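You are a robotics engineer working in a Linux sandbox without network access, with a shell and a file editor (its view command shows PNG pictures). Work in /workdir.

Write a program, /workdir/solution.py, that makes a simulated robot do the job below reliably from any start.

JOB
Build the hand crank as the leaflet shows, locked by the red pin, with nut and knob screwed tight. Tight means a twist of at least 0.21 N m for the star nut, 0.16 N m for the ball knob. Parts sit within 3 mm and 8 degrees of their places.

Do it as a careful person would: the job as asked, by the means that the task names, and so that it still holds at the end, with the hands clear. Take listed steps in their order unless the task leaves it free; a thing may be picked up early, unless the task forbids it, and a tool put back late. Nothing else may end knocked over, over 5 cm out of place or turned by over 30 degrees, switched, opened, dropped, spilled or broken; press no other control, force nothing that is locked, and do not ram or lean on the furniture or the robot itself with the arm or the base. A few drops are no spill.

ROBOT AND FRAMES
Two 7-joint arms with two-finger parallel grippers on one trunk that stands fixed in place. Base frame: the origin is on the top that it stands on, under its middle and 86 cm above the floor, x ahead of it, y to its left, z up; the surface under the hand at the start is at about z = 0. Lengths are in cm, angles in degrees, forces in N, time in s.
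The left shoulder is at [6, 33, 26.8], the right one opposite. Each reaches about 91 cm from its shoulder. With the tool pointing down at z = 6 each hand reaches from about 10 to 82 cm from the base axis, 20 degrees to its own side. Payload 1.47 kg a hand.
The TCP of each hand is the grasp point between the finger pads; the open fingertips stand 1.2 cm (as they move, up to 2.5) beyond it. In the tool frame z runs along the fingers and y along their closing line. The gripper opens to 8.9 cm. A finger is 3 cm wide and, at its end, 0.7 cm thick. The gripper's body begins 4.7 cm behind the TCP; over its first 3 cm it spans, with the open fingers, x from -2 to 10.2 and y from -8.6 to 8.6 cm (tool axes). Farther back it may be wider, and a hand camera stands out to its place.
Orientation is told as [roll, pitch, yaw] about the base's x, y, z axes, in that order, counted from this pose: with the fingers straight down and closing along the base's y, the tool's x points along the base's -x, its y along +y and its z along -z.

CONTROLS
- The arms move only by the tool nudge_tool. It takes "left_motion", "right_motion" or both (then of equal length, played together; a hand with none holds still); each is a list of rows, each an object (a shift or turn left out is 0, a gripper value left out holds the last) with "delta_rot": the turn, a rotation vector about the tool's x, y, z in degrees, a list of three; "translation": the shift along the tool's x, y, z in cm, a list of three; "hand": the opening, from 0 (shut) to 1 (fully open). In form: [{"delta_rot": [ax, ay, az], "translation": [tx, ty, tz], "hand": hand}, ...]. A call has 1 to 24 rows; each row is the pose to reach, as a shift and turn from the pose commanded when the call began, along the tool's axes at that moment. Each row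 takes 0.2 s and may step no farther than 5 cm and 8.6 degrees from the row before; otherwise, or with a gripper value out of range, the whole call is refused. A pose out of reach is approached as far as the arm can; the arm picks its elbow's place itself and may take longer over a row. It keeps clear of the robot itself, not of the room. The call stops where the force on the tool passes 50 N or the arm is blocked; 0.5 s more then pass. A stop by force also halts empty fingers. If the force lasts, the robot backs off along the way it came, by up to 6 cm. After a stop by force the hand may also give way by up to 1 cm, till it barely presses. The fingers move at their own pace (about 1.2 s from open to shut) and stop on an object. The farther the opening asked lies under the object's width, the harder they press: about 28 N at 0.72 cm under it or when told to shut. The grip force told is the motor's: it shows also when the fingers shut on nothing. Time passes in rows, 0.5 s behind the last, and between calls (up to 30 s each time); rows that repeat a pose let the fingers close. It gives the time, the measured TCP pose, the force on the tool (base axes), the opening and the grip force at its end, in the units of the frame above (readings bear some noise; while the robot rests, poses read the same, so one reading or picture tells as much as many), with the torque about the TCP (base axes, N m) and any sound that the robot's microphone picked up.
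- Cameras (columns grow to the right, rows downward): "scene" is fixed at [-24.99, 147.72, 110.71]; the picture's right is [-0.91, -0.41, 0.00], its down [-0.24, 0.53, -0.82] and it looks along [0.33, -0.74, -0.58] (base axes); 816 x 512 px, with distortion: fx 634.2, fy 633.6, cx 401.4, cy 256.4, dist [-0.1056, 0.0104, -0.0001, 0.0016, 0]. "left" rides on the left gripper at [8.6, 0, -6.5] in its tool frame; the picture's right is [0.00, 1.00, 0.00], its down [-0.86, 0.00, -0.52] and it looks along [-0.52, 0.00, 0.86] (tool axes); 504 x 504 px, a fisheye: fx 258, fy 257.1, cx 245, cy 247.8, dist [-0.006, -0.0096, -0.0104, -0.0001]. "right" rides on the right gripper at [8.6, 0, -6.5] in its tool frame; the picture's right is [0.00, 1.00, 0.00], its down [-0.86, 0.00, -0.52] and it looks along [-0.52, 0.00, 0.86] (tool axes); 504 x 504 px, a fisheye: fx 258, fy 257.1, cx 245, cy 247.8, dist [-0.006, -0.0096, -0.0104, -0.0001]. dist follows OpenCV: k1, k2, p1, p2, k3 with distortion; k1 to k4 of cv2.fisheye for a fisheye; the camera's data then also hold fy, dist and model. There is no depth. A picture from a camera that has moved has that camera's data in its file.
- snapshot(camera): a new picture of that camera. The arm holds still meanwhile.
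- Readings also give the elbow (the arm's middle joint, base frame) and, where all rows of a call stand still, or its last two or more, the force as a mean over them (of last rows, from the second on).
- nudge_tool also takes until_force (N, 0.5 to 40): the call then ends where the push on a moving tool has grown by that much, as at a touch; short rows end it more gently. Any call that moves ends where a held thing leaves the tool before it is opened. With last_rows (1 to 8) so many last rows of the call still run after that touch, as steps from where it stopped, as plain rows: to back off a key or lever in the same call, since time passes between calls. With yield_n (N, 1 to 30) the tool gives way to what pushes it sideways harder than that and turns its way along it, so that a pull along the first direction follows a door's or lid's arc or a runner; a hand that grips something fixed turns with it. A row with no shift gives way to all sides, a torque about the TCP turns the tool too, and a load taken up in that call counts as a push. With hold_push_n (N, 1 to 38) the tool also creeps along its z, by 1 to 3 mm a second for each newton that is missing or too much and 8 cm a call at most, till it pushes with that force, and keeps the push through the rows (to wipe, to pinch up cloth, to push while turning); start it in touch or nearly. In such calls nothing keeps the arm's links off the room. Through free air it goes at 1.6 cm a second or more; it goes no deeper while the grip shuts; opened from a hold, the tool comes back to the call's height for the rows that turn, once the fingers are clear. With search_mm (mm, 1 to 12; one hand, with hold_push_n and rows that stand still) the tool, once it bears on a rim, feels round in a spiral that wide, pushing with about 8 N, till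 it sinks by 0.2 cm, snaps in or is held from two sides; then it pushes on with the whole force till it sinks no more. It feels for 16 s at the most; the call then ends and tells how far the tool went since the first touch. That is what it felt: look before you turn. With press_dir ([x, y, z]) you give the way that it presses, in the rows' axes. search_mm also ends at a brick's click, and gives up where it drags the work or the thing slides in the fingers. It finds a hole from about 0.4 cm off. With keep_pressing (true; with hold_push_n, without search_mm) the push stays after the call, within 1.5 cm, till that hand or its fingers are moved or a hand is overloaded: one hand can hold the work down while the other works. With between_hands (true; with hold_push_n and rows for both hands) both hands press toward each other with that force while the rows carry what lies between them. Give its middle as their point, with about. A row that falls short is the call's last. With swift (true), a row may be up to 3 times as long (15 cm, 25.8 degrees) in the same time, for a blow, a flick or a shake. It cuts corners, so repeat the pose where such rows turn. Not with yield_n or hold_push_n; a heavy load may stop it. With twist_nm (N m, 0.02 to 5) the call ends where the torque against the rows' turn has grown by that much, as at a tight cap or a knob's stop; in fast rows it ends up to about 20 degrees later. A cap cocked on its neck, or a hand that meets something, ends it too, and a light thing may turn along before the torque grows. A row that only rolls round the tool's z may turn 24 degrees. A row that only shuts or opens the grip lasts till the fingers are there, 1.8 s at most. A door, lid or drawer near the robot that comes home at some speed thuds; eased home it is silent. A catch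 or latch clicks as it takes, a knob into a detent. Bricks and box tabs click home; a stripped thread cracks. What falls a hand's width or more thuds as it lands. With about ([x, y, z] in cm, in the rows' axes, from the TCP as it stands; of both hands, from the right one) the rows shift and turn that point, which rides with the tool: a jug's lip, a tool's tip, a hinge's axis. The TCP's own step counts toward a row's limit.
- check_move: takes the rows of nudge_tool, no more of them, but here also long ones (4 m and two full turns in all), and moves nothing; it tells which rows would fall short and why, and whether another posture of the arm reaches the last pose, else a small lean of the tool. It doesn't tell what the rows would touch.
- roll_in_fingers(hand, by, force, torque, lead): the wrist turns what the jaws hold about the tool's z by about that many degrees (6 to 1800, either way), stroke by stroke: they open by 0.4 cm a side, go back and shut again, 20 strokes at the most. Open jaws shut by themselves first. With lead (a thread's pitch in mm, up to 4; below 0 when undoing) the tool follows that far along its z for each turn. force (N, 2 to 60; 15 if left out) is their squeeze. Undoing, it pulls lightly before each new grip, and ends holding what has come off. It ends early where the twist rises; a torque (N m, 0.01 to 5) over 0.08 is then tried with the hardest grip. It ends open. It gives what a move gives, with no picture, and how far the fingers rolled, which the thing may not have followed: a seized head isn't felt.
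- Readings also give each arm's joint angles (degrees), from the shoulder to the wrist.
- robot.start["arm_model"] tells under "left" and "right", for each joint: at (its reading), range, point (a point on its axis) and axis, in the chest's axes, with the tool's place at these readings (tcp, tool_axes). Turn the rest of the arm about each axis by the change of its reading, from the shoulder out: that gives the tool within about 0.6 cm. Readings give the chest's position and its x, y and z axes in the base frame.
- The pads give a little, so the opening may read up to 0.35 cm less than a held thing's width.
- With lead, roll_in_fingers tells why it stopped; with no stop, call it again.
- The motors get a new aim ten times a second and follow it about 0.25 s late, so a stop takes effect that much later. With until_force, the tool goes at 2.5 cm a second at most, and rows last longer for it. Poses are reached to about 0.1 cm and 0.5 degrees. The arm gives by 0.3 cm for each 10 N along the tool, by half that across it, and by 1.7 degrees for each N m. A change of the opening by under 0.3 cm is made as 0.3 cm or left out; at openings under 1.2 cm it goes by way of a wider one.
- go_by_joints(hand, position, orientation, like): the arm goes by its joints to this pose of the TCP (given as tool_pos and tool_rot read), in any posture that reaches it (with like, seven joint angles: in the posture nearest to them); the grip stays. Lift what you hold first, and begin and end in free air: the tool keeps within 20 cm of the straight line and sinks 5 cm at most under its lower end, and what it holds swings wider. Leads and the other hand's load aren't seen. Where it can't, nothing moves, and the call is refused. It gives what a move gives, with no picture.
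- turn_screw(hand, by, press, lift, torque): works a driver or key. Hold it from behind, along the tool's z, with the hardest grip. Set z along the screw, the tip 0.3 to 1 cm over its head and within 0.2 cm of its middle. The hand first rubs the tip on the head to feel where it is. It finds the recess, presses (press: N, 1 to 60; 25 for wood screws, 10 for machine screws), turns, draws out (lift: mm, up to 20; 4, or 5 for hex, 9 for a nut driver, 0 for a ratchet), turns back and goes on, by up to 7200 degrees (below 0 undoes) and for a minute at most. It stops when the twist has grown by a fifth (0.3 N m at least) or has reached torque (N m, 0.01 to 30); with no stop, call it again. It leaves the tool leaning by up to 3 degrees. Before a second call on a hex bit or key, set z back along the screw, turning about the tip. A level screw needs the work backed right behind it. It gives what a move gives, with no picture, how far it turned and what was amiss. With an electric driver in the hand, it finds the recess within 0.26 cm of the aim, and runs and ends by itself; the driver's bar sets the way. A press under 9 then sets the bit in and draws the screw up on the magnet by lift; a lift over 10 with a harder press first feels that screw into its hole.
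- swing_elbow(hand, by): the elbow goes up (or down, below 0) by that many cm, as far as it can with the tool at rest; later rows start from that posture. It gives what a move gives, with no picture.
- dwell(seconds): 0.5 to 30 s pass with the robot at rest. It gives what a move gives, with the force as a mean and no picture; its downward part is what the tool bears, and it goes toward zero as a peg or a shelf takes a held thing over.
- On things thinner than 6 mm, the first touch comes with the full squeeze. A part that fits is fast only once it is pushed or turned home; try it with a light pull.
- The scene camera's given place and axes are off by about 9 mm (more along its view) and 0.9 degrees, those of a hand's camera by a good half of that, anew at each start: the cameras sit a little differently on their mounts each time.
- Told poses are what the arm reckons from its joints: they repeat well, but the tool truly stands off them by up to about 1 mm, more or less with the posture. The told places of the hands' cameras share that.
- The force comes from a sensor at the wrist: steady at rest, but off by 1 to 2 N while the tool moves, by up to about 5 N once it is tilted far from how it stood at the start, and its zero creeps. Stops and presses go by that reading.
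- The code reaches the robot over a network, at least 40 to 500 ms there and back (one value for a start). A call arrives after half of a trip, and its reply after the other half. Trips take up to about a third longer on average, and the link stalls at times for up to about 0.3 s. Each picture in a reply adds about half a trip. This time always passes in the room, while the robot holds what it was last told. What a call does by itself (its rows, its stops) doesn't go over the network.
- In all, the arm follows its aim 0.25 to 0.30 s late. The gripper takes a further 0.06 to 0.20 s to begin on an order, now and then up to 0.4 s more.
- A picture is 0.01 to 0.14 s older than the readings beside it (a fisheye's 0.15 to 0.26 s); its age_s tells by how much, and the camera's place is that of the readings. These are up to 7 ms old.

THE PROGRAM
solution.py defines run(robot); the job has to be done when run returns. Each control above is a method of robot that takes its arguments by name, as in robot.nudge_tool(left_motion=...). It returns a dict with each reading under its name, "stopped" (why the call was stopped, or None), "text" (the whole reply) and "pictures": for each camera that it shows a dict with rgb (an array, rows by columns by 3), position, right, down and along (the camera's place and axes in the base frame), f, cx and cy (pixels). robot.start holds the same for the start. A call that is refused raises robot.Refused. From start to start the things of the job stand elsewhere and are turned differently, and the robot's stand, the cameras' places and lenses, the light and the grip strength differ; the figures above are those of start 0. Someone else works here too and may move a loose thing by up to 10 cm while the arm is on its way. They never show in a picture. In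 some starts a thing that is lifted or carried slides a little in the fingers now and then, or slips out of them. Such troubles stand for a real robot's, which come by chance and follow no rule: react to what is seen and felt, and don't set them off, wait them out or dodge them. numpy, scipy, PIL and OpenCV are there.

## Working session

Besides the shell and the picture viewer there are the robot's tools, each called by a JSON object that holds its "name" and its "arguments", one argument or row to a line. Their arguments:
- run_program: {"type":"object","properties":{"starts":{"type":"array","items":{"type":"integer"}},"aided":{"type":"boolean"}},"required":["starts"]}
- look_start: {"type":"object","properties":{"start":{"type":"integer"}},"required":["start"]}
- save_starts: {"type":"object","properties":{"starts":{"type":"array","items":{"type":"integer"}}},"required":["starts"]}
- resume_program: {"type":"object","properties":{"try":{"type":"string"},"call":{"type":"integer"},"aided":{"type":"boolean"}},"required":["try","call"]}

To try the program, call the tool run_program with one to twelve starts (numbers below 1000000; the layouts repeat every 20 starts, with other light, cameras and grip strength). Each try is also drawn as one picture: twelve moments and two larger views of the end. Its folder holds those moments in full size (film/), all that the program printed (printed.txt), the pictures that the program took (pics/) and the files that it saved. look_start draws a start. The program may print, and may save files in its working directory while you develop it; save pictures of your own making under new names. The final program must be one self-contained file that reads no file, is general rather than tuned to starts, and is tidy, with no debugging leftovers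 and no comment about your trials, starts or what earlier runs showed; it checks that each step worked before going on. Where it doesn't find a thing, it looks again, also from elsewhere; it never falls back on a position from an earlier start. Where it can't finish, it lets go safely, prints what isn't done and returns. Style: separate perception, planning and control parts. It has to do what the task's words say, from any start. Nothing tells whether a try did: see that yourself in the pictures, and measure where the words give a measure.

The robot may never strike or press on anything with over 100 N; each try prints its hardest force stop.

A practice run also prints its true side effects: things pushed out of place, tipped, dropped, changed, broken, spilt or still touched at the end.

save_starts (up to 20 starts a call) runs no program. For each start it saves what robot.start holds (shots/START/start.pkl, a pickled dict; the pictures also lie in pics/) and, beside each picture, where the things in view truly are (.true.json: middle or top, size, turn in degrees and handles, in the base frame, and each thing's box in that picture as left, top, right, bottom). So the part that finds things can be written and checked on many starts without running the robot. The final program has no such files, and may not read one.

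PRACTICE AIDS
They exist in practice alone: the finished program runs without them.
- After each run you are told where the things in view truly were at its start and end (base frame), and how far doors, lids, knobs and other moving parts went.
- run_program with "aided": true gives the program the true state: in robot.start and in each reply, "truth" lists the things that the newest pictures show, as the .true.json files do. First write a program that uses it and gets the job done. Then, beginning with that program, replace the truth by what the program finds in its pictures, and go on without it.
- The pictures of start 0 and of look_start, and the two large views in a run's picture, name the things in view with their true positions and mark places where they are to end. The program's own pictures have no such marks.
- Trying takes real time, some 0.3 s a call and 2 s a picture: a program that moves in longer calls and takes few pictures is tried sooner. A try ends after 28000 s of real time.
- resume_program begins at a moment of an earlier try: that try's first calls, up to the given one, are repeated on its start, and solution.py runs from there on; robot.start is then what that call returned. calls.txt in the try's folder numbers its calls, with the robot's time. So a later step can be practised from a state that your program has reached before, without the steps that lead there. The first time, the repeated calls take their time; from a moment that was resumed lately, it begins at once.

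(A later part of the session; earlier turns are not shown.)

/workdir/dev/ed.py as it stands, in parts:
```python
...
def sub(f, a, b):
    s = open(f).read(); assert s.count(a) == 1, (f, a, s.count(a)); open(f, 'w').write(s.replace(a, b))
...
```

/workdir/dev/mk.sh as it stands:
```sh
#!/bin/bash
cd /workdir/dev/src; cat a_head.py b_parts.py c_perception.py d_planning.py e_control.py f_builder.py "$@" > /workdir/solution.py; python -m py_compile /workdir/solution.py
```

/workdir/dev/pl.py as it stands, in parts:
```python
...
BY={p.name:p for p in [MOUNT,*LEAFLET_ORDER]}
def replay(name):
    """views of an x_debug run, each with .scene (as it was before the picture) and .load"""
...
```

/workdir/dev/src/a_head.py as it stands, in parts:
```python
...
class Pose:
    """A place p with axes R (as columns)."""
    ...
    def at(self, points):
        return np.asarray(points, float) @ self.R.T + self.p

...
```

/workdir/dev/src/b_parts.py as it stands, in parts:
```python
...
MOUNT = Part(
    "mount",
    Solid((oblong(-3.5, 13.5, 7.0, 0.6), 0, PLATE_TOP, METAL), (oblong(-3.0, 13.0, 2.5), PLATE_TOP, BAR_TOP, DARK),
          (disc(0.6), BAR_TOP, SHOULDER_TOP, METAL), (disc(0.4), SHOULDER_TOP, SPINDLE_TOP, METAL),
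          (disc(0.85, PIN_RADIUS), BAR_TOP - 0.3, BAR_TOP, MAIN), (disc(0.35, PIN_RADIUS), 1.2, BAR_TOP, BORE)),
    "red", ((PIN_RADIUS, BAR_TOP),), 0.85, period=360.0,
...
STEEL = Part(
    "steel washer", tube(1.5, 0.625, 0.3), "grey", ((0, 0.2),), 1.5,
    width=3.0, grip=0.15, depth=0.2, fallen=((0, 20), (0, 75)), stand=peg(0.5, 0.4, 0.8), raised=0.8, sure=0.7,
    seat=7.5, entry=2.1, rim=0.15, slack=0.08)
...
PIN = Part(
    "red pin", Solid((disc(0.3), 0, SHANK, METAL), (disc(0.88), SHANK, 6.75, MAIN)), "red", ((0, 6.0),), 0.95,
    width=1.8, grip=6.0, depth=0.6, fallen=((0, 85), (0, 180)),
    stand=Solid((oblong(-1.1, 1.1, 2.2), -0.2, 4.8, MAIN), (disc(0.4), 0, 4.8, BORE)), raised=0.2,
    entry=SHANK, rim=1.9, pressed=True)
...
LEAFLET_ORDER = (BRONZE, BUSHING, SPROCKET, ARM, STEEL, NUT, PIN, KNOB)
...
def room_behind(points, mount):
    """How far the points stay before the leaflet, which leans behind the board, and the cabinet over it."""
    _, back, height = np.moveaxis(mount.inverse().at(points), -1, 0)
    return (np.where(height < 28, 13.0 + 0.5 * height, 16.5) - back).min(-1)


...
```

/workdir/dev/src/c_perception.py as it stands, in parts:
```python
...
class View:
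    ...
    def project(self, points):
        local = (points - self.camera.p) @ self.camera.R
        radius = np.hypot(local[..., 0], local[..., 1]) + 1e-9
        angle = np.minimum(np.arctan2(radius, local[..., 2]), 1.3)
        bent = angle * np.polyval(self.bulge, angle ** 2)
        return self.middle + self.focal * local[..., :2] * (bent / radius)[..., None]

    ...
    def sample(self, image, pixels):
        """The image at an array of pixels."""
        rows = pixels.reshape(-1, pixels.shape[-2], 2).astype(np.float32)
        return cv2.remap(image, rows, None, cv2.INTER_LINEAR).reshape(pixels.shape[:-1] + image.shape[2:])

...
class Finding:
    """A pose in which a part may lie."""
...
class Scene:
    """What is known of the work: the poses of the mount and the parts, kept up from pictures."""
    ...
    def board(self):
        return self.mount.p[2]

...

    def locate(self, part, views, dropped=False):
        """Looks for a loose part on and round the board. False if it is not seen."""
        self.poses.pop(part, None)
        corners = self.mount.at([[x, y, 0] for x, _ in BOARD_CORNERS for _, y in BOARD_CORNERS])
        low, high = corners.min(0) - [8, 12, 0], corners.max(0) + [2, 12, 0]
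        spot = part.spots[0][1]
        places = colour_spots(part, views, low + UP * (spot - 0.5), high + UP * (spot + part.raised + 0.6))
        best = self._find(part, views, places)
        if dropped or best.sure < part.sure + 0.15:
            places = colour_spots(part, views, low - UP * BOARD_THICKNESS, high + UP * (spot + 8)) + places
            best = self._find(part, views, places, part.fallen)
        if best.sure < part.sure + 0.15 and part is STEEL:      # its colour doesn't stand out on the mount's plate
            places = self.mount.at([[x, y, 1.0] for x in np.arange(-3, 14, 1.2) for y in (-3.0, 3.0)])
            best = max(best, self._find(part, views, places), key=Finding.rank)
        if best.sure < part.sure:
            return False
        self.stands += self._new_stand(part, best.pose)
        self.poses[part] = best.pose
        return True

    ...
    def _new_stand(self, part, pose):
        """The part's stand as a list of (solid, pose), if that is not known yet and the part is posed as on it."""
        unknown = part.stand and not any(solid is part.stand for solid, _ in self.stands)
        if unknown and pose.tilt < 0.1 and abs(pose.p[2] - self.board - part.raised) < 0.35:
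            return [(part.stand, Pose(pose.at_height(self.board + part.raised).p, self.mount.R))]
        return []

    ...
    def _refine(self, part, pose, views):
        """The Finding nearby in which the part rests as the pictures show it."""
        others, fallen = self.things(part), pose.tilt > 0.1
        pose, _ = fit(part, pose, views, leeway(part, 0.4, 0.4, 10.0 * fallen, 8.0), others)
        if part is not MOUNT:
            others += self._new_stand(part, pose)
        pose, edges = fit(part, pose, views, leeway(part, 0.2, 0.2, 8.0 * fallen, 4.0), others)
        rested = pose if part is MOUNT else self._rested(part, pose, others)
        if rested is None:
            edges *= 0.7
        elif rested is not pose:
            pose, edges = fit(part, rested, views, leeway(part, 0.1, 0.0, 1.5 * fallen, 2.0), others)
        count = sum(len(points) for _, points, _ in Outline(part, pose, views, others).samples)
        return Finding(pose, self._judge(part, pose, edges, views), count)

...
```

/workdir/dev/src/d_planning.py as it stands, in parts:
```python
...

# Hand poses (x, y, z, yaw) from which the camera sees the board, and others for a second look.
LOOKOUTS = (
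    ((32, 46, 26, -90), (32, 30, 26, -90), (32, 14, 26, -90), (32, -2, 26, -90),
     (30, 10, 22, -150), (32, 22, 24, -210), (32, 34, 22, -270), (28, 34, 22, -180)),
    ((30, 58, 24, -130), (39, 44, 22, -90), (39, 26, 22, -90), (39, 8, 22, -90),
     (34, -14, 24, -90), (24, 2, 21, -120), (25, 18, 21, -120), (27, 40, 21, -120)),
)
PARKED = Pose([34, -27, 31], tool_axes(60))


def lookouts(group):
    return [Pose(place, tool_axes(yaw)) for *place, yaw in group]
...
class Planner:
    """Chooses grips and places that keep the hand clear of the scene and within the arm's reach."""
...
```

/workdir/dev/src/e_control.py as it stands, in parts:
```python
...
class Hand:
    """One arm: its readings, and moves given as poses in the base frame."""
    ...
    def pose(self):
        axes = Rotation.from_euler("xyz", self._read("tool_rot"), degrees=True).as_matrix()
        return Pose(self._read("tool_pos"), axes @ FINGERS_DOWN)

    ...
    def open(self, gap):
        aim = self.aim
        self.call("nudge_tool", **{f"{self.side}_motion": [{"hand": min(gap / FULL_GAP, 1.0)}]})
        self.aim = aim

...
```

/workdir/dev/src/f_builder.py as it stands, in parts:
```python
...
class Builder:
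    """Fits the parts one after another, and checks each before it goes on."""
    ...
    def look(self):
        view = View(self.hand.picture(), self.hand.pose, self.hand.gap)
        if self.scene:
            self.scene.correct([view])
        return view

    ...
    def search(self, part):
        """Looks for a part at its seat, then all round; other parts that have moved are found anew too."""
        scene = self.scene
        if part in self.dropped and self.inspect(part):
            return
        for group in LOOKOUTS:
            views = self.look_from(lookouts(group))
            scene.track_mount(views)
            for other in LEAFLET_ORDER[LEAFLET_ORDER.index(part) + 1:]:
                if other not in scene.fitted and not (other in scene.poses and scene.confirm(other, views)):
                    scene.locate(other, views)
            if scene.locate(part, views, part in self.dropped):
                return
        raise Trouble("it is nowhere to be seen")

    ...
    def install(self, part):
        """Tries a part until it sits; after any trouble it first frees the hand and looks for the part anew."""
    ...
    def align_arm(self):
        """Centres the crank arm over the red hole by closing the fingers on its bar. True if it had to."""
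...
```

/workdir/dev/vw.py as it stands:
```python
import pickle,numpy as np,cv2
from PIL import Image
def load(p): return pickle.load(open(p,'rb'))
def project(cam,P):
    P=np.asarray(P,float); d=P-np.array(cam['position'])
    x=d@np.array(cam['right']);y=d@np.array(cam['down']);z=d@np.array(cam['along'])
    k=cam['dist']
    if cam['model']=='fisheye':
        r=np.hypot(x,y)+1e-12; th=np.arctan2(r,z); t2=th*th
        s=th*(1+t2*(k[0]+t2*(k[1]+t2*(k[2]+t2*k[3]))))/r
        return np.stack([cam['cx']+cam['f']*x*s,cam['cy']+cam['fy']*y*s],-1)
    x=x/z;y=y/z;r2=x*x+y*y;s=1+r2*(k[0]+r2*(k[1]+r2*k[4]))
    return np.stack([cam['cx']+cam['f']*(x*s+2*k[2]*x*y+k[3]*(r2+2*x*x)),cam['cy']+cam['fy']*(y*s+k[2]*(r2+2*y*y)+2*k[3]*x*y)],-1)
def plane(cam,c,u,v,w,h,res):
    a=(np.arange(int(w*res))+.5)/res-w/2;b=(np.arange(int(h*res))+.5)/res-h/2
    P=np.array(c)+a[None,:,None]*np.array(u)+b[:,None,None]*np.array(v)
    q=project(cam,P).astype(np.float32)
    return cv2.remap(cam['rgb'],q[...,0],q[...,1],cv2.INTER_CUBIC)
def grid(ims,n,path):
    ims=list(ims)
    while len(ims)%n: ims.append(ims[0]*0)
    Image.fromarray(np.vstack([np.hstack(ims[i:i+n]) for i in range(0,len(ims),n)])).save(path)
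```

```bash
cd /workdir; cat dev/src/e_control.py; cat dev/src/x_debug.py dev/src/x_drop.py; cat dev/t17.py; cat dev/pl.py
```

```text
# =============================================================================
# Control
# =============================================================================

class Hand:
    """One arm: its readings, and moves given as poses in the base frame."""

    def __init__(self, robot, side):
        self.robot, self.side, self.reading = robot, side, robot.start
        self.shoulder = np.array(robot.start["arm_model"][side]["point"][0]) + robot.start["chest position"]
        self.aim = self.pose
        self.wrist_zero = self._read("joint angles")[6] - wrist_turn(self.aim, self.shoulder)

    def _read(self, name):
        return np.array(self.reading[f"{self.side}_{name}"], float)

    @property
    def pose(self):
        axes = Rotation.from_euler("xyz", self._read("tool_rot"), degrees=True).as_matrix()
        return Pose(self._read("tool_pos"), axes @ FINGERS_DOWN)

    @property
    def force(self):
        steady = f"{self.side}_mean force" in self.reading
        return self._read("mean force" if steady else "contact_force")

    @property
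    def twist(self):
        """The torque against a clockwise turn about the tool's z."""
        return -float(self._read("wrist_torque") @ self.pose.axis)

    @property
    def gap(self):
        return float(self._read("finger_gap"))

    @property
    def wrist(self):
        """The angle of the last joint as it would be with the elbow in its usual place."""
        angle = self._read("joint angles")[6]
        return angle + wrap(self.wrist_zero + wrist_turn(self.aim, self.shoulder) - angle)

    @property
    def outward(self):
        return unit(flat(self.aim.p - self.shoulder))

    def is_at(self, goal, tolerance):
        """Whether the tool is this near the goal, and turned as the goal is to about as many cm over a span of 7."""
        error = goal.inverse() @ self.pose
        return np.linalg.norm(error.p) < tolerance and np.linalg.norm(turn_vector(error.R)) < tolerance * 8.75

    def call(self, control, **arguments):
        """Runs a control of the robot that leaves the tool where it ends."""
        self.reading = getattr(self.robot, control)(**arguments)
        self.aim = self.pose
        if "left the tool" in (self.reading["stopped"] or ""):
            raise Slipped("it slipped out of the fingers")
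        return self.reading

    def _rows(self, poses):
        steps = [self.aim.inverse() @ pose for pose in poses]
        return [{"translation": step.p.tolist(), "delta_rot": turn_vector(step.R).tolist()} for step in steps]

    def follow(self, poses, **options):
        """Goes through the poses, one a row. False if it was stopped on the way."""
        for first in range(0, len(poses), 20):
            batch = poses[first:first + 20]
            reply = self.call("nudge_tool", **{f"{self.side}_motion": self._rows(batch)}, **options)
            if reply["stopped"] or "hold_push_n" in options:
                return not reply["stopped"]
            if "out of reach" in reply["text"] and not self.is_at(batch[-1], 0.4):
                raise Trouble("the arm fell short of a pose")
            self.aim = batch[-1]
        return True

    def line(self, goal, step):
        return route(self.aim, self.wrist, [goal], self.shoulder, step, 8.0)

    def move(self, goal, step=4.0):
        if not self.follow(self.line(goal, step)):
            raise Trouble(f"the hand was stopped on its way: {self.reading['stopped']}")

    def settle(self, goal, step=4.0):
        """A move through free air, repeated until little is left of its error."""
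        self.move(goal, step)
        for tolerance in (0.04, 0.04, 0.04, 0.12, 0.12, 0.12):
            self.aim = self.pose
            if self.is_at(goal, tolerance):
                return
            self.move(goal)

    def feel(self, goal, step=0.1, force=3.0):
        """Creeps towards the goal. True if it touched something first."""
        poses = self.line(goal, step)
        return not self.follow(poses + poses[-1:] * 2, until_force=force)

    def nudge(self, offset=(0, 0, 0), rotation=(0, 0, 0), pivot=None):
        """A small step from the aim, then a rest for steady readings."""
        poses = [self.aim.turned(np.multiply(rotation, s), pivot).shifted(np.multiply(offset, s))
                 for s in (0.5, 1, 1, 1)]
        return self.follow(poses)

    def reaches(self, goals):
        """Whether the arm could go through these poses."""
        rows = self._rows(route(self.aim, self.wrist, goals, self.shoulder, 100.0, 60.0))
        try:
            return "short" not in self.robot.check_move(**{f"{self.side}_motion": rows})["text"]
        except self.robot.Refused:
            return False

    def open(self, gap):
        aim = self.aim
        self.call("nudge_tool", **{f"{self.side}_motion": [{"hand": min(gap / FULL_GAP, 1.0)}]})
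        self.aim = aim

    def shut(self):
        self.open(0.0)

    def picture(self):
        """The hand camera's picture; the hand first rests for as long as the picture lags."""
        self.follow([self.aim] * 2)
        return self.robot.snapshot(camera=self.side)["pictures"][self.side]


class Fitter:
    """Moves in which the hand, or the part in it, touches the work."""

    PUSHES = (30, 33, 36, 38, 44)       # the force of each further push on a part that sticks

    def __init__(self, hand):
        self.hand = hand

    def _relief(self, force):
        """The sideways step that takes a sideways force off the tool."""
        return flat(force) * 0.04

    def _righting(self, axes):
        """The turn that takes most of a tilt away from the given axes out of the tool."""
        return flat(turn_vector(axes @ self.hand.pose.R.T)) * 0.7

    def find_hole(self, hold, goal, reach=3.0):
        """Feels round for the hole from its rim, then stands the part straight again."""
        hand = self.hand
        down = (hand.aim.R.T @ -goal.axis).tolist()
        hand.follow([hand.aim] * 2, hold_push_n=4, search_mm=reach, press_dir=down)
        part = hand.aim @ hold
        hand.nudge(rotation=turn_vector(goal.R @ part.R.T), pivot=part.p)

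    def push(self, axes, pivot_depth, zero, floor, most):
        """Pushes straight down in short steps until the tool sinks no more or is at the floor.

        The arm gives outward as it pushes, so each step also goes a little inward.
        """
        hand, stalls = self.hand, 0
        for _ in range(45):
            force, before = hand.force - zero, hand.pose.p
            if stalls >= 2 or before[2] < floor:
                return
            depth = min(0.2, (most - force[2]) * 0.04)
            hand.nudge(self._relief(force) - (UP + 0.4 * hand.outward) * depth,
                       self._righting(axes), before - UP * pivot_depth)
            stuck = before[2] - hand.pose.p[2] < 0.04 and (hand.force - zero)[2] > most - 7
            stalls = stalls + 1 if stuck else 0

    def wobble(self, angle, pivot_depth):
        """Rocks the pressed part round its axis, to work it past a catch."""
        start = self.hand.aim
        pivot = self.hand.pose.p - UP * pivot_depth
        poses = []
        for row in range(18):
            size, phase = angle * min(1, (row + 1) / 3, (17 - row) / 3), row * math.pi / 4
            poses.append(start.turned([size * math.cos(phase), size * math.sin(phase), 0], pivot))
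        self.hand.follow(poses + [start] * 2)

    def unload(self, axes, pivot_depth, zero):
        """Eases the tool off until it bears on nothing."""
        hand = self.hand
        for _ in range(7):
            force = hand.force - zero
            if np.linalg.norm(force) < 2.0:
                break
            outward = hand.outward
            hand.nudge(force * 0.05 + (UP * (force @ outward) + outward * force[2]) * 0.03,
                       self._righting(axes), hand.pose.p - UP * pivot_depth)
        hand.aim = hand.pose

    def press_home(self, axes, pivot_depth, zero, home):
        """Presses a tight part down until the tool is at the height home, or sinks no more."""
        hand, stalls = self.hand, 0
        for _ in range(16):
            before = hand.pose.p[2]
            self.push(axes, pivot_depth, zero, home - 0.6, self.PUSHES[stalls])
            stalls = 0 if hand.pose.p[2] < before - 0.2 else stalls + 1
            if hand.pose.p[2] < home + 0.2 or stalls == len(self.PUSHES):
                break
            self.wobble(3.0 + 0.6 * stalls, pivot_depth)
        self.unload(axes, pivot_depth, zero)

    def drag(self, shift):
        """Presses lightly on what is under the fingertips and draws it along, until it is there or catches."""
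        hand = self.hand
        for _ in range(5):
            hand.feel(hand.aim.shifted(-UP * 1.2), 0.1, 2.0)
            hand.nudge(-UP * 0.12)
            if hand.feel(hand.aim.shifted(shift / 5), 0.3, 9.0):
                return

    def screw_down(self, part, start):
        """Turns the gripped part from the tool pose start until it is tight; gives the turns made."""
        hand, turns = self.hand, 0.0
        while turns < 9:
            reply = hand.call("roll_in_fingers", hand=hand.side, by=720, force=15,
                              torque=part.twist, lead=THREAD_PITCH * 10)
            turns += reply["fingers rolled"] / 360
            place = start.p + start.axis * THREAD_PITCH * min(turns, 7)
            hand.settle(Pose(place, align(hand.pose.axis, start.axis) @ hand.pose.R))
            if reply["stopped"] or "stopped" in reply["text"]:
                break
        return turns

    def tighten(self, part):
        """Grips the part and twists it in small steps; gives the torque that it held."""
        hand = self.hand
        rest = hand.twist
        hand.shut()
        if abs(hand.gap - part.width) > 0.5:
            return 0.0
        turned = 0.0
        while turned < 25 and hand.twist - rest < part.twist:
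            hand.nudge(rotation=hand.aim.axis * 1.0)
            turned += 1.0
        held = hand.twist - rest
        hand.nudge(rotation=hand.aim.axis * -1.0)
        return held



import pickle, time, traceback, sys
LOG = []
np.set_printoptions(precision=2, suppress=True, linewidth=170)
TRUE = {BRONZE: 'bronze thrust', BUSHING: 'brass bushing', SPROCKET: 'chain sprocket', ARM: 'crank arm', STEEL: 'steel top', NUT: 'star nut', PIN: 'lock pin', KNOB: 'ball knob', MOUNT: 'crank mount'}
CENTRE = {BRONZE: [0, 0, .2], BUSHING: [0, 0, 1.9], SPROCKET: [0, 0, 1.85], ARM: [5.8, 0, 1.25], STEEL: [0, 0, .15], NUT: [0, 0, .8], PIN: [0, 0, 3.4], KNOB: [0, 0, 2.07], MOUNT: [5, 0, 4.8]}
class D: b = None; truth = {}; f = open('dbg.txt', 'w')
def log(*a):
    print('%4d' % D.b.hand.reading['clock'], *a, file=D.f, flush=True)
def show(part, pose):
    if pose is None: return None
    s = '%s t%.1f y%.1f' % (pose.at(CENTRE[part]), pose.tilt, pose.yaw if pose.tilt < 15 else bearing(pose.axis))
    t = D.truth.get(part)
    return s + (' TRUE d%s t%s y%s' % (pose.at(CENTRE[part]) - t['centre'], t['tilt'], t['yaw']) if t else '')
def after(cls, name, fn):
    old = getattr(cls, name)
    def new(self, *a, **k):
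        t = time.process_time(); r = old(self, *a, **k); t = time.process_time() - t
        m = fn(self, r, *a)
        if m: log(name, *m, '(%.0fs)' % t if t > 3 else '')
        return r
    setattr(cls, name, new)
def _picture(self):
    self.follow([self.aim] * 2)
    r = self.robot.snapshot(camera=self.side); p = r['pictures'][self.side]
    D.truth = {part: t for part in TRUE for t in r.get('truth', []) if TRUE[part] in t['name']}
    f = sys._getframe(2); tag = f.f_code.co_name + '/' + f.f_back.f_code.co_name
    sc = D.b.scene
    LOG.append(dict(tag=tag, cam={k: v for k, v in p.items() if k != 'rgb'}, tool=(self.pose.p, self.pose.R), gap=self.gap, truth=r.get('truth', []), clock=self.reading['clock'],
                    part=getattr(D, 'part', None), scene=sc and dict(mounting=(sc.mounting.p, sc.mounting.R), poses={q.name: (P.p, P.R) for q, P in sc.poses.items()}, fitted=[q.name for q in sc.fitted], stands=[([q.name for q in TRUE if q.stand is s][0], P.p, P.R) for s, P in sc.stands]),
                    load=D.b.load and dict(hold=(D.b.load.hold.p, D.b.load.hold.R), seen=(D.b.load.seen.p, D.b.load.seen.R))))
    return p
Hand.picture = _picture
_judge = Scene._judge
def judge(self, part, pose, edges, views):
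    D.sure = _judge(self, part, pose, edges, views); D.edges = edges; return D.sure
Scene._judge = judge
after(Scene, '_find', lambda s, r, part, *a: (part.name, len(a), '%.2f' % r.sure, show(part, r.pose)))
after(Scene, 'confirm', lambda s, r, part, v, *a: len(v) == 1 and (part.name, r, '%.2f/%.2f' % (D.sure, D.edges), show(part, s.poses[part])))
after(Scene, 'inspect', lambda s, r, part, *a: (part.name, r, '%.2f/%.2f' % (D.sure, D.edges), r and (seat_pose(part, s.poses).inverse().at(s.poses[part].p), show(part, s.poses[part]))))
after(Scene, 'track_mount', lambda s, r, *a: (not r or D.truth) and (r, show(MOUNT, s.mount)))
after(Scene, 'track_arm', lambda s, r, *a: (r, show(ARM, s.poses[ARM])))
after(Scene, 'in_hand', lambda s, r, part, hold, *a: ('%.2f' % r[1], r[0].p - hold.p, turn_vector(r[0].R @ hold.R.T).round(1)))
after(Builder, 'feel_board', lambda s, r: ('%.2f seen %.2f' % (r, s.scene.board),))
after(Builder, 'check_hold', lambda s, r, v: (show(s.load.part, v.tool @ s.load.hold), s.hand.gap))
after(Builder, 'lower', lambda s, r, goal: (r, '%.2f' % s.height_over(goal), goal.inverse().at((s.hand.pose @ s.load.hold).p)[:2], s.hand.force))
after(Builder, 'press', lambda s, r, goal, z: ('%.2f' % s.height_over(goal),))
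after(Builder, 'align_arm', lambda s, r: r and (r,))
after(Fitter, 'find_hole', lambda s, r, hold, goal: (goal.inverse().at((s.hand.pose @ hold).p),))
after(Fitter, 'push', lambda s, r, *a: (s.hand.pose.p, s.hand.force, 'home %.2f' % (a[3] + .6)))
after(Fitter, 'screw_down', lambda s, r, *a: ('%.2f' % r, s.hand.reading['stopped']))
after(Fitter, 'tighten', lambda s, r, *a: ('%.2f' % r, s.hand.gap))
def _plan(s, r, part, *a):
    n, D.checks = D.checks, 0
    if not r: return n and (part.name, None, n)
    g, t = r.origin @ r.hold.inverse(), r.goal @ r.hold.inverse()
    return (part.name, 'lean %.0f at %s goal t%.0f grasp %s y%.0f l%.0f release y%.0f l%.0f checks %d' % (hold_lean(r.hold), r.hold.at(UP * part.grip) - UP * finger_length(part.width), r.goal.tilt, g.p, tool_yaw(g.R), 180 - g.tilt, tool_yaw(t.R), 180 - t.tilt, n))
after(Planner, 'transfer', _plan)
after(Planner, 'drag', lambda s, r, part, *a: (part.name, r and (r[0].p, tool_yaw(r[0].R), 180 - r[0].tilt, r[1])))
D.checks = 0
after(Hand, 'reaches', lambda s, r, g: setattr(D, 'checks', D.checks + 1))
_attempt = Builder.attempt
def attempt(self, part):
    D.part = part.name; log('=====', part.name, 'pic', len(LOG))
    try: return _attempt(self, part)
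    except Trouble as e:
        log('TROUBLE', e, self.hand.pose.p, self.hand.gap, (self.hand.reading['left_tool_rot'], self.hand.reading['left_joint angles'], [l[:200] for l in self.hand.reading['text'].split('\n') if 'reach' in l]) if 'short' in str(e) else ''); raise
Builder.attempt = attempt
_call = Hand.call
def call(self, control, **a):
    r = _call(self, control, **a)
    if r['stopped'] and not ({'until_force', 'torque', 'search_mm'} & set(a)): log('STOP', r['stopped'][:80], [f.name for f in traceback.extract_stack()[-6:-1]])
    return r
Hand.call = call
_init = Builder.__init__
def init(self, robot): _init(self, robot); D.b = self
Builder.__init__ = init
_run = run
def run(robot):
    try: _run(robot)
    except Exception: print(traceback.format_exc()[-900:])
    finally: pickle.dump(LOG, open('log.pkl', 'wb'))


SALT = 5
CHANCE = {BRONZE: 0, BUSHING: .2, SPROCKET: 0, ARM: .6, STEEL: 0, NUT: 0, PIN: .7, KNOB: 1}
Builder.ATTEMPTS = 14
_travel = Builder.travel
def travel(self, goal):
    h = self.hand
    if not hasattr(D, 'rng'):
        D.rng = np.random.default_rng(int(abs(self.robot.start['left_tool_pos'][0] * 100 + self.robot.start['right_tool_pos'][1] * 10000)) + SALT); D.done = set()
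    if self.load and self.load.part not in D.done:
        part = self.load.part; D.done.add(part)
        if D.rng.random() < CHANCE[part]:
            *way, over = self.way_to(goal); f = D.rng.random(); lift = D.rng.random() < 0.5
            if lift: poses = h.line(way[0], 1.5); f = 0.25 + 0.75 * f
            else:
                for pose in way: h.move(pose, 1.5)
                poses = h.line(over, 2.5)
            k = min(int(f * len(poses)), 20)
            rows = h._rows((poses + poses[-1:] * 3)[:k + 3])
            for r in rows[max(k - 1, 0):]: r['hand'] = (part.width + 0.5) / FULL_GAP
            try: h.call('nudge_tool', left_motion=rows)
            except Slipped: pass
            h.shut(); self.robot.dwell(seconds=1.5)
            t = [t for t in self.robot.snapshot(camera='scene').get('truth', []) if TRUE[part] in t['name']]
            log('DROPPED', part.name, 'lift' if lift else 'carry', 'f %.2f' % f, t and (t[0]['centre'], t[0]['tilt'], t[0]['yaw']), 'mount', self.scene.mount.p)
            raise Slipped('dropped')
    return _travel(self, goal)
Builder.travel = travel
from pl import *
import functools; print=functools.partial(print,flush=True)
CENTRE = {BRONZE: [0, 0, .2], BUSHING: [0, 0, 1.9], SPROCKET: [0, 0, 1.85], ARM: [5.8, 0, 1.25], STEEL: [0, 0, .15], NUT: [0, 0, .8], PIN: [0, 0, 3.4], KNOB: [0, 0, 2.07]}
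import t10
START=Pose([28,34,22],tool_axes(-180))
def sh(part,q):
    if not q: return None
    g,u=q.origin@q.hold.inverse(),q.goal@q.hold.inverse()
    return 'lean %.0f at %s goal t%.0f grasp y%.0f l%.0f release y%.0f l%.0f'%(hold_lean(q.hold),q.hold.at(UP*part.grip)-UP*finger_length(part.width),q.goal.tilt,tool_yaw(g.R),180-g.tilt,tool_yaw(u.R),180-u.tilt)
for a in sys.argv[1:]:
    name,w=a.split(':'); V=replay(name)
    i=next(i for i,v in enumerate(V) if v.tag=='look_from/search' and w in v.part.name); vs=V[i:i+8]; part=vs[0].part; s=vs[0].scene
    t=[t for v in vs for t in v.truth if TRUE[part] in t['name']][0]; t0=time.time()
    ok=s.locate(part,vs,True); P=s.poses.get(part)
    print(a,'true t%d y%d'%(t['tilt'],t['yaw']),ok and 't%.0f y%.0f d%s'%(P.tilt,P.yaw,P.at(CENTRE[part])-t['centre']),'%.0fs'%(time.time()-t0),flush=True)
    if not ok: continue
    pl=Planner(s,np.array([6,33,26.8]),lambda g:True)
    t0=time.time(); q=pl.to_seat(part,START); print('   seat',sh(part,q),'%.0fs'%(time.time()-t0))
    if not q: t0=time.time(); q=pl.to_better_rest(part,START); print('   rest',sh(part,q),'%.0fs'%(time.time()-t0))
    d=pl.drag(part,START); print('   drag',d and (d[0].p,round(tool_yaw(d[0].R)),round(180-d[0].tilt),d[1]))
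    if q and part is NUT: s.poses[part]=q.goal; print('   then',sh(part,pl.to_seat(part,START)))
import sys,time,pickle,os
src=''.join(open('/workdir/dev/src/'+f).read() for f in ['a_head.py','b_parts.py','c_perception.py','d_planning.py'])
exec(compile(src,'src','exec'))
from rl import run as loadrun
from vw import grid
np.set_printoptions(precision=2,suppress=True,linewidth=160)
TRUE = {BRONZE: 'bronze thrust', BUSHING: 'brass bushing', SPROCKET: 'chain sprocket', ARM: 'crank arm', STEEL: 'steel top', NUT: 'star nut', PIN: 'lock pin', KNOB: 'ball knob', MOUNT: 'crank mount'}
H={BRONZE:.4,BUSHING:3.8,SPROCKET:3.7,ARM:0,STEEL:.3,NUT:1.6,PIN:6.8,KNOB:4.1,MOUNT:0}
def true_pose(part, truth):
    for t in truth:
        if TRUE[part] in t['name']:
            P = Pose.upright(t['centre'], t['yaw'])
            if part is ARM: P = P @ Pose(R=turn(EY * t['tilt']))
            return P @ Pose({ARM: [-5.8, 0, -1.25], MOUNT: [-5, 0, -4.8]}.get(part, [0, 0, -H[part] / 2]))
def views(name):
    L=loadrun('/workdir/runs/'+name); V=[]
    for l in L:
        v=View(l['cam'],Pose(*l['tool']),l['gap']); v.tag=l['tag']; v.truth=l['truth']; V.append(v)
    return V
def calibrated(name):
    V=views(name); S=[v for v in V if v.tag=='survey']
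    f='/workdir/dev/cal_'+name+'.pkl'
    if os.path.exists(f): C=Pose(*pickle.load(open(f,'rb')))
    else:
        C=calibrate(S,3.3)
        for v in S: v.camera=v.told@C
        T=true_pose(MOUNT,S[1].truth)
        m,q=fit(MOUNT,T,S,[.3,.3,.6,0,0,2]); dz=T.p[2]-m.p[2]
        print('cal',C.p,turn_vector(C.R),'mount',m.p-T.p,round(m.yaw,2),q)
        C=C.shifted(S[0].told.R.T@UP*dz); pickle.dump((C.p,C.R),open(f,'wb'))
    for v in V: v.camera=v.told@C
    return V
def overlay(v,part,pose,others=(),size=400,pad=1.25,col=(0,255,0),text=''):
    c=v.project(pose.at(part.solid.skin)); mid=(c.min(0)+c.max(0))/2; r=max((c.max(0)-c.min(0)).max()/2*pad,15); k=size/2/r
    M=np.array([[k,0,size/2-k*mid[0]],[0,k,size/2-k*mid[1]]])
    im=cv2.warpAffine(v.rgb,M,(size,size),flags=cv2.INTER_CUBIC)
    im=np.uint8(255*(im/255)**.7)
    O=Outline(part,pose,[v],others)
    if O.samples:
        sc=O.matches(pose)
        for q,c in zip(v.project(pose.at(O.samples[0][1]))*k+M[:,2],sc): cv2.circle(im,tuple(np.int32(q*16)),18,(int(255*(1-c)),int(255*c),int(255*(1-c))),-1,cv2.LINE_AA,4)
    cv2.putText(im,text,(3,14),0,.45,(255,255,0),1)
    return im
RUNS=['027_start7','028_start0','028_start2','028_start3','028_start9']
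BY={p.name:p for p in [MOUNT,*LEAFLET_ORDER]}
def replay(name):
    """views of an x_debug run, each with .scene (as it was before the picture) and .load"""
    L=loadrun('/workdir/runs/'+name); V=[]
    first=next(l['scene'] for l in L if l['scene'])
    for l in L:
        v=View(l['cam'],Pose(*l['tool']),l['gap']); v.tag=l['tag']; v.truth=l['truth']; v.part=BY.get(l['part']); v.clock=l['clock']
        d=l['scene'] or first; s=Scene.__new__(Scene); s.mounting=Pose(*d['mounting']); s.poses={BY[k]:Pose(*P) for k,P in d['poses'].items()}
        s.fitted=[BY[k] for k in d['fitted']]; s.stands=[(BY[k].stand,Pose(p,R)) for k,p,R in d['stands']]
        s.wood=np.median([u.wood for u in V[:8]],0) if len(V)>=8 else v.wood
        v.scene=s; s.correct([v]); v.load=l['load'] and {k:Pose(*P) for k,P in l['load'].items()}; V.append(v)
    return V
```

```bash
cd /workdir; grep -n "ball knob" runs/053_start7/dbg.txt | cut -c1-200 | head -40; ls runs/053_start15/pics | sed -n '140,175p' | tr '\n' ' '
```

```text
11:  62 _find ball knob 2 0.94 [23.33  3.95  5.37] t0.0 y-0.0 TRUE d[ 0.03 -0.05  0.07] t0 y-90.0 
137:1102 ===== ball knob pic 72
138:1102 transfer ball knob lean 0 at [-0.   -0.   -1.25] goal t3 grasp [23.34  3.95  6.71] y-90 l0 release y-90 l3 checks 2 
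139:1117 confirm ball knob True 0.96/0.96 [23.32  3.96  5.37] t0.0 y-0.0 TRUE d[ 0.02 -0.04  0.07] t0 y-90.0 
140:1129 confirm ball knob True 0.89/0.89 [23.36  3.95  5.37] t0.4 y-0.0 TRUE d[ 0.06 -0.05  0.07] t0 y-90.0 
142:1134 DROPPED ball knob carry f 0.18 ([-2.9, 14.4, 1.9], 115, 51.0) mount [31.24 26.05  3.32]
144:1138 ===== ball knob pic 74
147:1146 inspect ball knob False 0.00/0.22 False 
149:1178 _find ball knob 2 0.39 [44.38 18.94  4.6 ] t0.0 y-0.0 TRUE d[47.28  4.54  2.7 ] t115 y51.0 
150:1178 _find ball knob 3 0.56 [44.91 18.36  1.96] t103.2 y90.3 TRUE d[47.81  3.96  0.06] t115 y51.0 (17s)
151:1178 drag ball knob None 
153:1201 ===== ball knob pic 84
156:1210 inspect ball knob False 0.00/0.23 False 
158:1241 _find ball knob 2 0.39 [44.38 18.96  4.63] t0.0 y0.0 TRUE d[47.28  4.56  2.73] t115 y51.0 
159:1241 _find ball knob 3 0.55 [44.53 18.47  4.19] t157.3 y-157.4 TRUE d[47.43  4.07  2.29] t115 y51.0 (17s)
160:1241 transfer ball knob lean 118 at [ 0.    0.   -0.45] goal t110 grasp [43.2  18.4   5.52] y-171 l40 release y-87 l11 checks 2 
161:1283 confirm ball knob False 0.48/0.48 [44.53 18.47  4.19] t157.3 y-157.4 TRUE d[47.43  4.07  2.29] t115 y51.0 
163:1287 ===== ball knob pic 95
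166:1297 inspect ball knob False 0.00/0.25 False 
168:1327 _find ball knob 2 0.41 [44.39 18.96  4.6 ] t0.0 y-0.0 TRUE d[47.29  4.56  2.7 ] t115 y51.0 
169:1327 _find ball knob 3 0.59 [44.93 18.37  1.95] t100.9 y89.8 TRUE d[47.83  3.97  0.05] t115 y51.0 (17s)
170:1327 drag ball knob None 
171:1327 drag ball knob None 
173:1351 ===== ball knob pic 105
176:1360 inspect ball knob False 0.00/0.25 False 
178:1390 _find ball knob 2 0.38 [44.33 18.82  4.76] t0.0 y0.0 TRUE d[47.23  4.42  2.86] t115 y51.0 
179:1390 _find ball knob 3 0.55 [44.52 18.67  4.22] t160.9 y-174.2 TRUE d[47.42  4.27  2.32] t115 y51.0 (16s)
180:1390 drag ball knob None 
181:1390 transfer ball knob lean 113 at [-0.55 -0.   -0.45] goal t110 grasp [43.67 17.78  5.71] y-146 l51 release y-83 l19 checks 2 
182:1430 confirm ball knob False 0.40/0.40 [44.52 18.67  4.22] t160.9 y-174.2 TRUE d[47.42  4.27  2.32] t115 y51.0 
184:1434 ===== ball knob pic 116
187:1443 inspect ball knob False 0.00/0.24 False 
189:1476 _find ball knob 2 0.39 [44.38 18.92  4.61] t0.0 y-0.0 TRUE d[47.28  4.52  2.71] t115 y51.0 
190:1476 _find ball knob 3 0.57 [44.62 18.54  4.11] t108.0 y-160.2 TRUE d[47.52  4.14  2.21] t115 y51.0 (16s)
191:1476 drag ball knob None 
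192:1476 transfer ball knob lean 59 at [-0.05  0.02 -0.41] goal t3 grasp [43.22 17.58  5.35] y-155 l51 release y4 l59 checks 2 
193:1512 confirm ball knob False 0.41/0.41 [44.62 18.54  4.11] t108.0 y-160.2 TRUE d[47.52  4.14  2.21] t115 y51.0 
195:1516 ===== ball knob pic 127
198:1525 inspect ball knob False 0.00/0.26 False 
200:1555 _find ball knob 2 0.39 [44.4  18.97  4.6 ] t0.0 y-0.0 TRUE d[47.3   4.57  2.7 ] t115 y51.0 
1264_left.png 1267_left.json 1267_left.png 1270_left.json 1270_left.png 1273_left.json 1273_left.png 1276_left.json 1276_left.png 1279_left.json 1279_left.png 128_left.json 128_left.png 1292_left.json 1292_left.png 1301_left.json 1301_left.png 1304_left.json 1304_left.png 1310_left.json 1310_left.png 1313_left.json 1313_left.png 1316_left.json 1316_left.png 1319_left.json 1319_left.png 1322_left.json 1322_left.png 1325_left.json 1325_left.png 1328_left.json 1328_left.png 1331_left.json 1331_left.png 1344_left.json 
```

```bash
cd /workdir/dev; cat > t18.py <<'EOF'
from pl import *
V=replay('053_start15')
i=next(i for i,v in enumerate(V) if v.tag=='look_from/search' and 'knob' in v.part.name); vs=V[i:i+8]
ims=[]
for v in vs:
    im=np.uint8(255*(v.rgb/255)**.7).copy()
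    for p,c in (([49.4,18.6,4.0],(255,0,0)),([-3.8,14.4,1.8],(0,255,0))):
        cv2.circle(im,tuple(int(a) for a in v.project(np.array(p))),16,c,1)
    ims.append(im[:,:,:])
G=np.vstack([np.hstack(ims[:4]),np.hstack(ims[4:])])
cv2.imwrite('/workdir/dev/o.png',cv2.resize(G,None,fx=.75,fy=.75,interpolation=cv2.INTER_AREA)[...,::-1])
EOF
python t18.py; ls ../runs/053_start15/film
```

```text
00_0s.png
01_58s.png
02_125s.png
03_198s.png
04_306s.png
05_463s.png
06_785s.png
07_959s.png
08_1181s.png
09_1486s.png
10_1834s.png
11_2265s.png
```

View /workdir/dev/o.png

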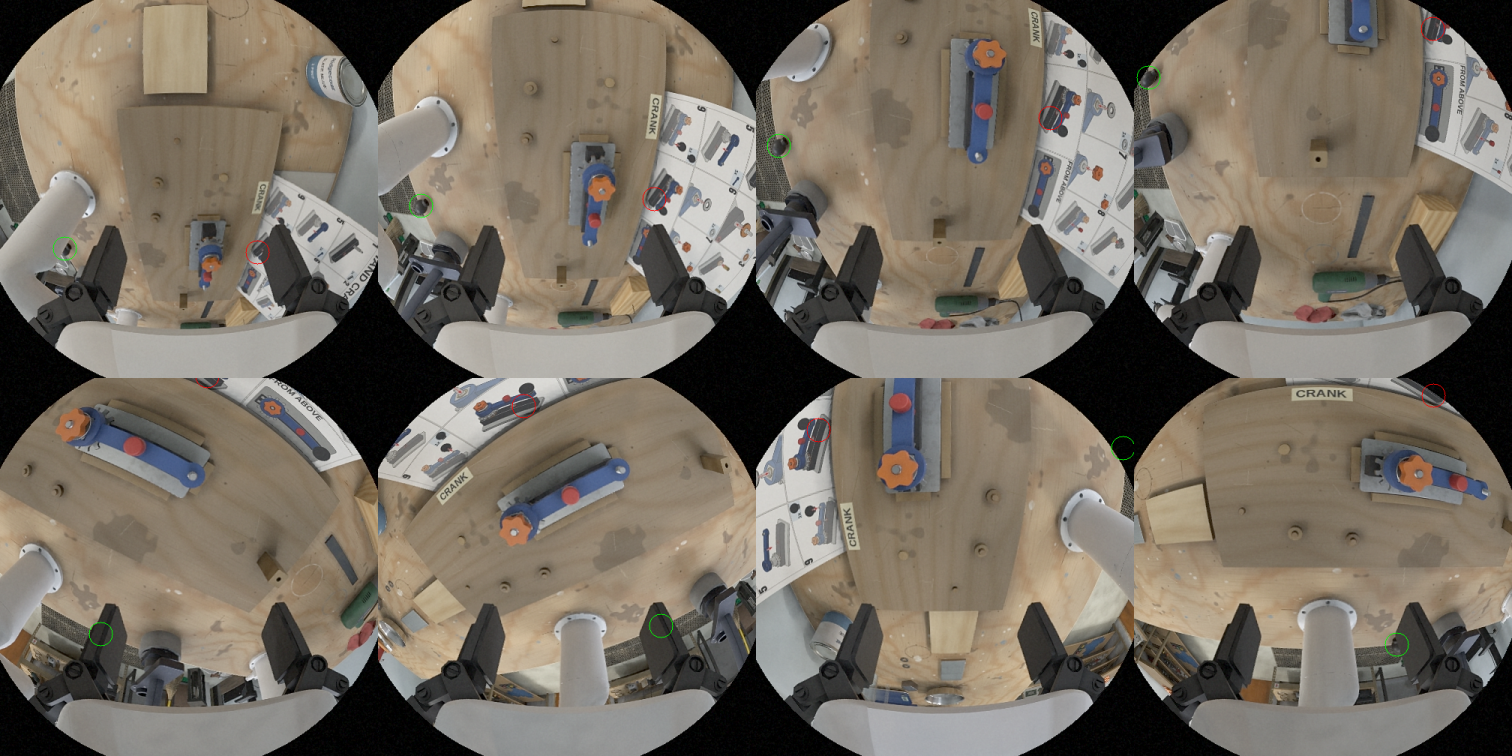

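View /workdir/start0/pics/000_scene.png

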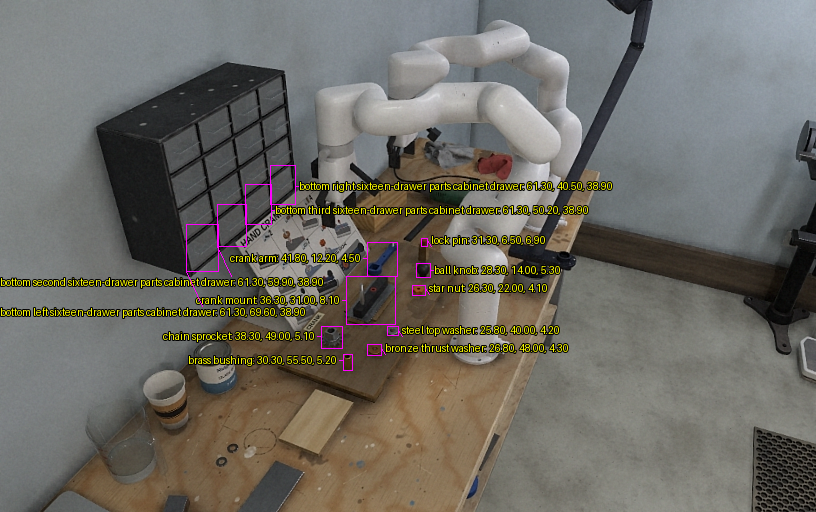

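```bash
cd /workdir/dev; cat > t19.py <<'EOF'
from pl import *
out=[]
for name in ['053_start15','053_start7','052_start2']:
    V=replay(name)
    for k in (2,3):
        v=V[k]
        xs=np.arange(25,-15,-1/7); ys=np.arange(45,-20,-1/7)
        g=np.stack([*np.meshgrid(xs,ys,indexing='ij'),np.zeros((len(xs),len(ys)))],-1)
        im=v.sample(v.rgb,v.project(g)); im=np.uint8(255*(im/255)**.7).copy()
        for x in range(-10,25,10):
            for y in range(-10,45,10): cv2.circle(im,(int((45-y)*7),int((25-x)*7)),2,(255,0,0) if (x,y)!=(0,0) else (0,255,0),-1)
        out.append(im)
cv2.imwrite('o.png',np.vstack([np.hstack(out[0::2]),np.hstack(out[1::2])])[...,::-1])
EOF
python t19.py
```

```text
(no output)
```

View /workdir/dev/o.png

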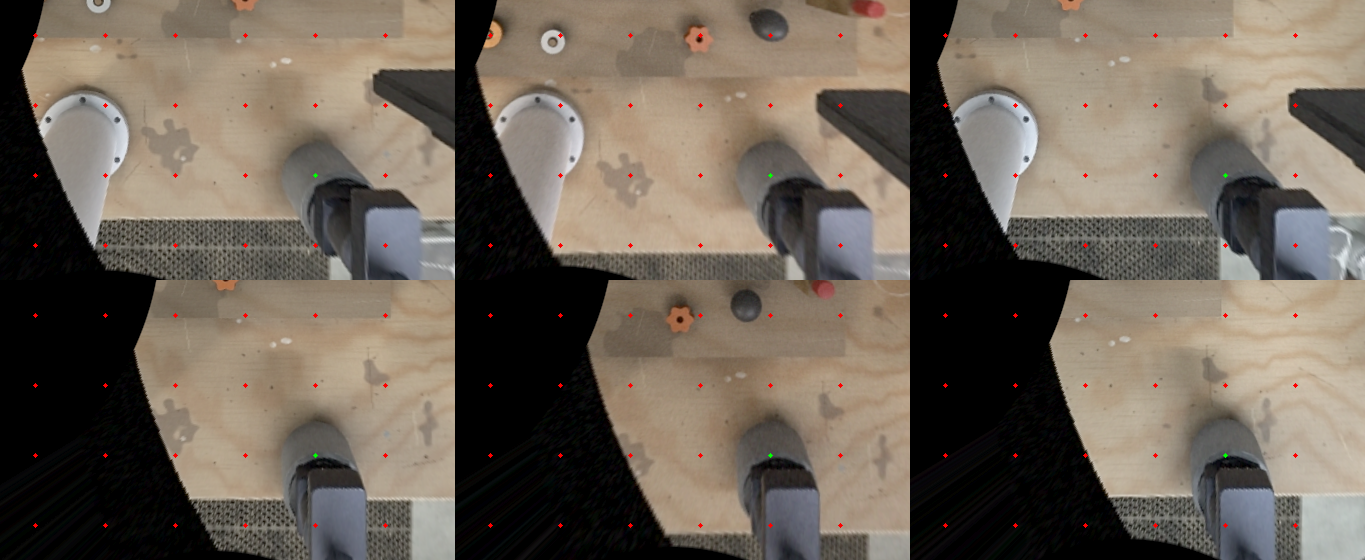

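```bash
cd /workdir/dev; rm -rf src_bak_053; cp -r src src_bak_053; cat ed.py; cat > e1.py <<'EOF'
from ed import *
sub('c_perception.py','''    def locate(self, part, views, dropped=False):
        """Looks for a loose part on and round the board. False if it is not seen."""''','''    def locate(self, part, views, dropped=False, margin=8.0):
        """Looks for a loose part on and round the board, up to margin before it. False if it is not seen."""''')
sub('c_perception.py','corners.min(0) - [8, 12, 0]','corners.min(0) - [margin, 12, 0]')
sub('c_perception.py','''        if part is not MOUNT:
            others += self._new_stand(part, pose)
''','''        if part is not MOUNT:
            if room_behind(pose.at(part.solid.skin), self.mount) < -0.5:    # only a drawing on the leaflet
                return Finding(pose)
            others += self._new_stand(part, pose)
''')
sub('d_planning.py','''# Hand poses (x, y, z, yaw) from which the camera sees the board, and others for a second look.''','''# Hand poses (x, y, z, yaw) from which the camera sees the board, others for a second look, and some for the
# bench before the board; and how far before the board each group is searched.''')
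sub('d_planning.py','''(27, 40, 21, -120)),
)
''','''(27, 40, 21, -120)),
    ((24, 20, 22, -150), (22, -12, 22, -120), (17, 0, 22, -120), (13, 11, 21, -180), (12, 12, 19, -120),
     (15, 8, 20, -90)),
)
MARGINS = (8.0, 8.0, 26.0)
''')
sub('f_builder.py','for group in LOOKOUTS:','for group, margin in zip(LOOKOUTS, MARGINS):')
sub('f_builder.py','scene.locate(part, views, part in self.dropped)','scene.locate(part, views, part in self.dropped, margin)')
EOF
python e1.py; grep -n "DROPPED" ../runs/053_start15/dbg.txt ../runs/053_start7/dbg.txt; cat src/x_p2.py; head -5 ../runs/053_start15/calls.txt
```

```text
import os
os.chdir('/workdir/dev/src')
def sub(f, a, b):
    s = open(f).read(); assert s.count(a) == 1, (f, a, s.count(a)); open(f, 'w').write(s.replace(a, b))
def between(f, a, b, new):
    """replace from the start of a up to (not including) b; b None = end of file"""
    s = open(f).read(); assert s.count(a) == 1, (f, a, s.count(a)); i = s.index(a); j = len(s) if b is None else s.index(b, i + 1)
    open(f, 'w').write(s[:i] + new + s[j:])
../runs/053_start15/dbg.txt:56: 380 DROPPED crank arm lift f 0.61 ([41.7, 2.7, 4.5], 0, -88.0) mount [36.19 25.98  3.27]
../runs/053_start15/dbg.txt:118: 956 DROPPED red pin lift f 0.32 ([31.3, -3.5, 6.9], 0, -88.0) mount [36.2  26.02  3.27]
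../runs/053_start15/dbg.txt:155:1179 DROPPED ball knob carry f 0.53 ([-3.8, 14.4, 1.8], 68, 105.0) mount [36.29 25.97  3.27]
../runs/053_start7/dbg.txt:66: 499 DROPPED crank arm lift f 0.56 ([36.6, 2.8, 4.5], 0, -92.0) mount [31.25 26.05  3.32]
../runs/053_start7/dbg.txt:142:1134 DROPPED ball knob carry f 0.18 ([-2.9, 14.4, 1.9], 115, 51.0) mount [31.24 26.05  3.32]
def run(robot):
    np.set_printoptions(precision=1, suppress=True, linewidth=170)
    h = Hand.__new__(Hand); h.robot, h.side, h.reading = robot, 'left', robot.start
    h.shoulder = np.array([6, 33, 26.8]); h.aim = h.pose; h.wrist_zero = 163.6
    def show(): print(h.pose.p, round(tool_yaw(h.pose.R)), round(h.wrist), h.reading['left_joint angles'], h.reading['left_elbow'])
    show()
    for pose in lookouts(LOOKOUTS[0]) + [Pose([34.4, 1.7, 17.2], tool_axes(-70)), Pose([26.7, 11.4, 17.2], tool_axes(34)), Pose([34, 3, 17.2], tool_axes(-101))] + lookouts(LOOKOUTS[0])[:1]:
        try: h.move(pose)
        except Trouble as e: print(e)
        show()
1 3.1 s nudge_tool
2 6.1 s nudge_tool
3 6.9 s nudge_tool
4 7.7 s nudge_tool
5 8.7 s nudge_tool
```

```bash
cd /workdir/dev; cat > mkres.py <<'EOF'
"""mkres.py run:clock ... -> src/x_res.py, which goes on from the logged state of those runs (chosen by the clock at resume)"""
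from pl import *
S={}
for a in sys.argv[1:]:
    name,clock=a.split(':'); clock=float(clock)
    L=loadrun('/workdir/runs/'+name); V=replay(name)
    i=next(i for i,l in enumerate(L) if l['clock']>clock); d=L[i]['scene']
    calls=[l.split() for l in open('/workdir/runs/'+name+'/calls.txt')]
    c=[c for c in calls if float(c[1])<=clock+1][-1]; print(name,'call',c)
    tl=lambda P:[np.array(x).tolist() for x in P]
    S[round(float(c[1]))]=dict(mounting=tl(d['mounting']),poses={k:tl(P) for k,P in d['poses'].items()},fitted=d['fitted'],stands=[(k,*tl((p,R))) for k,p,R in d['stands']],wood=V[i].scene.wood.tolist())
open('/workdir/dev/src/x_res.py','w').write('''
STATES = %r
def hand_init(self, robot, side):
    self.robot, self.side, self.reading = robot, side, robot.start
    self.shoulder = np.array([6, 33, 26.8]); self.aim = self.pose; self.wrist_zero = 163.6
Hand.__init__ = hand_init
def build(self):
    d = STATES[min(STATES, key=lambda c: abs(c - self.robot.start['clock']))]; BY = {p.name: p for p in [MOUNT, *LEAFLET_ORDER]}
    s = self.scene = Scene.__new__(Scene); s.mounting = Pose(*d['mounting']); s.poses = {BY[k]: Pose(*P) for k, P in d['poses'].items()}
    s.fitted = [BY[k] for k in d['fitted']]; s.stands = [(BY[k].stand, Pose(p, R)) for k, p, R in d['stands']]; s.wood = np.array(d['wood'])
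    self.planner = Planner(s, self.hand.shoulder, self.hand.reaches)
    todo = [p for p in LEAFLET_ORDER if p not in s.fitted]; self.dropped.add(todo[0]); s.poses.pop(todo[0], None)
    for part in todo:
        turned = part in (STEEL, PIN) and self.align_arm()
        self.install(part); s.fitted.append(part)
Builder.build = build
''' % S)
EOF
python mkres.py 053_start15:1179 053_start7:1134; ./mk.sh x_debug.py x_res.py
```

```text
053_start15 call ['760', '1179.2', 's', 'nudge_tool']
053_start7 call ['682', '1134.7', 's', 'nudge_tool']
```

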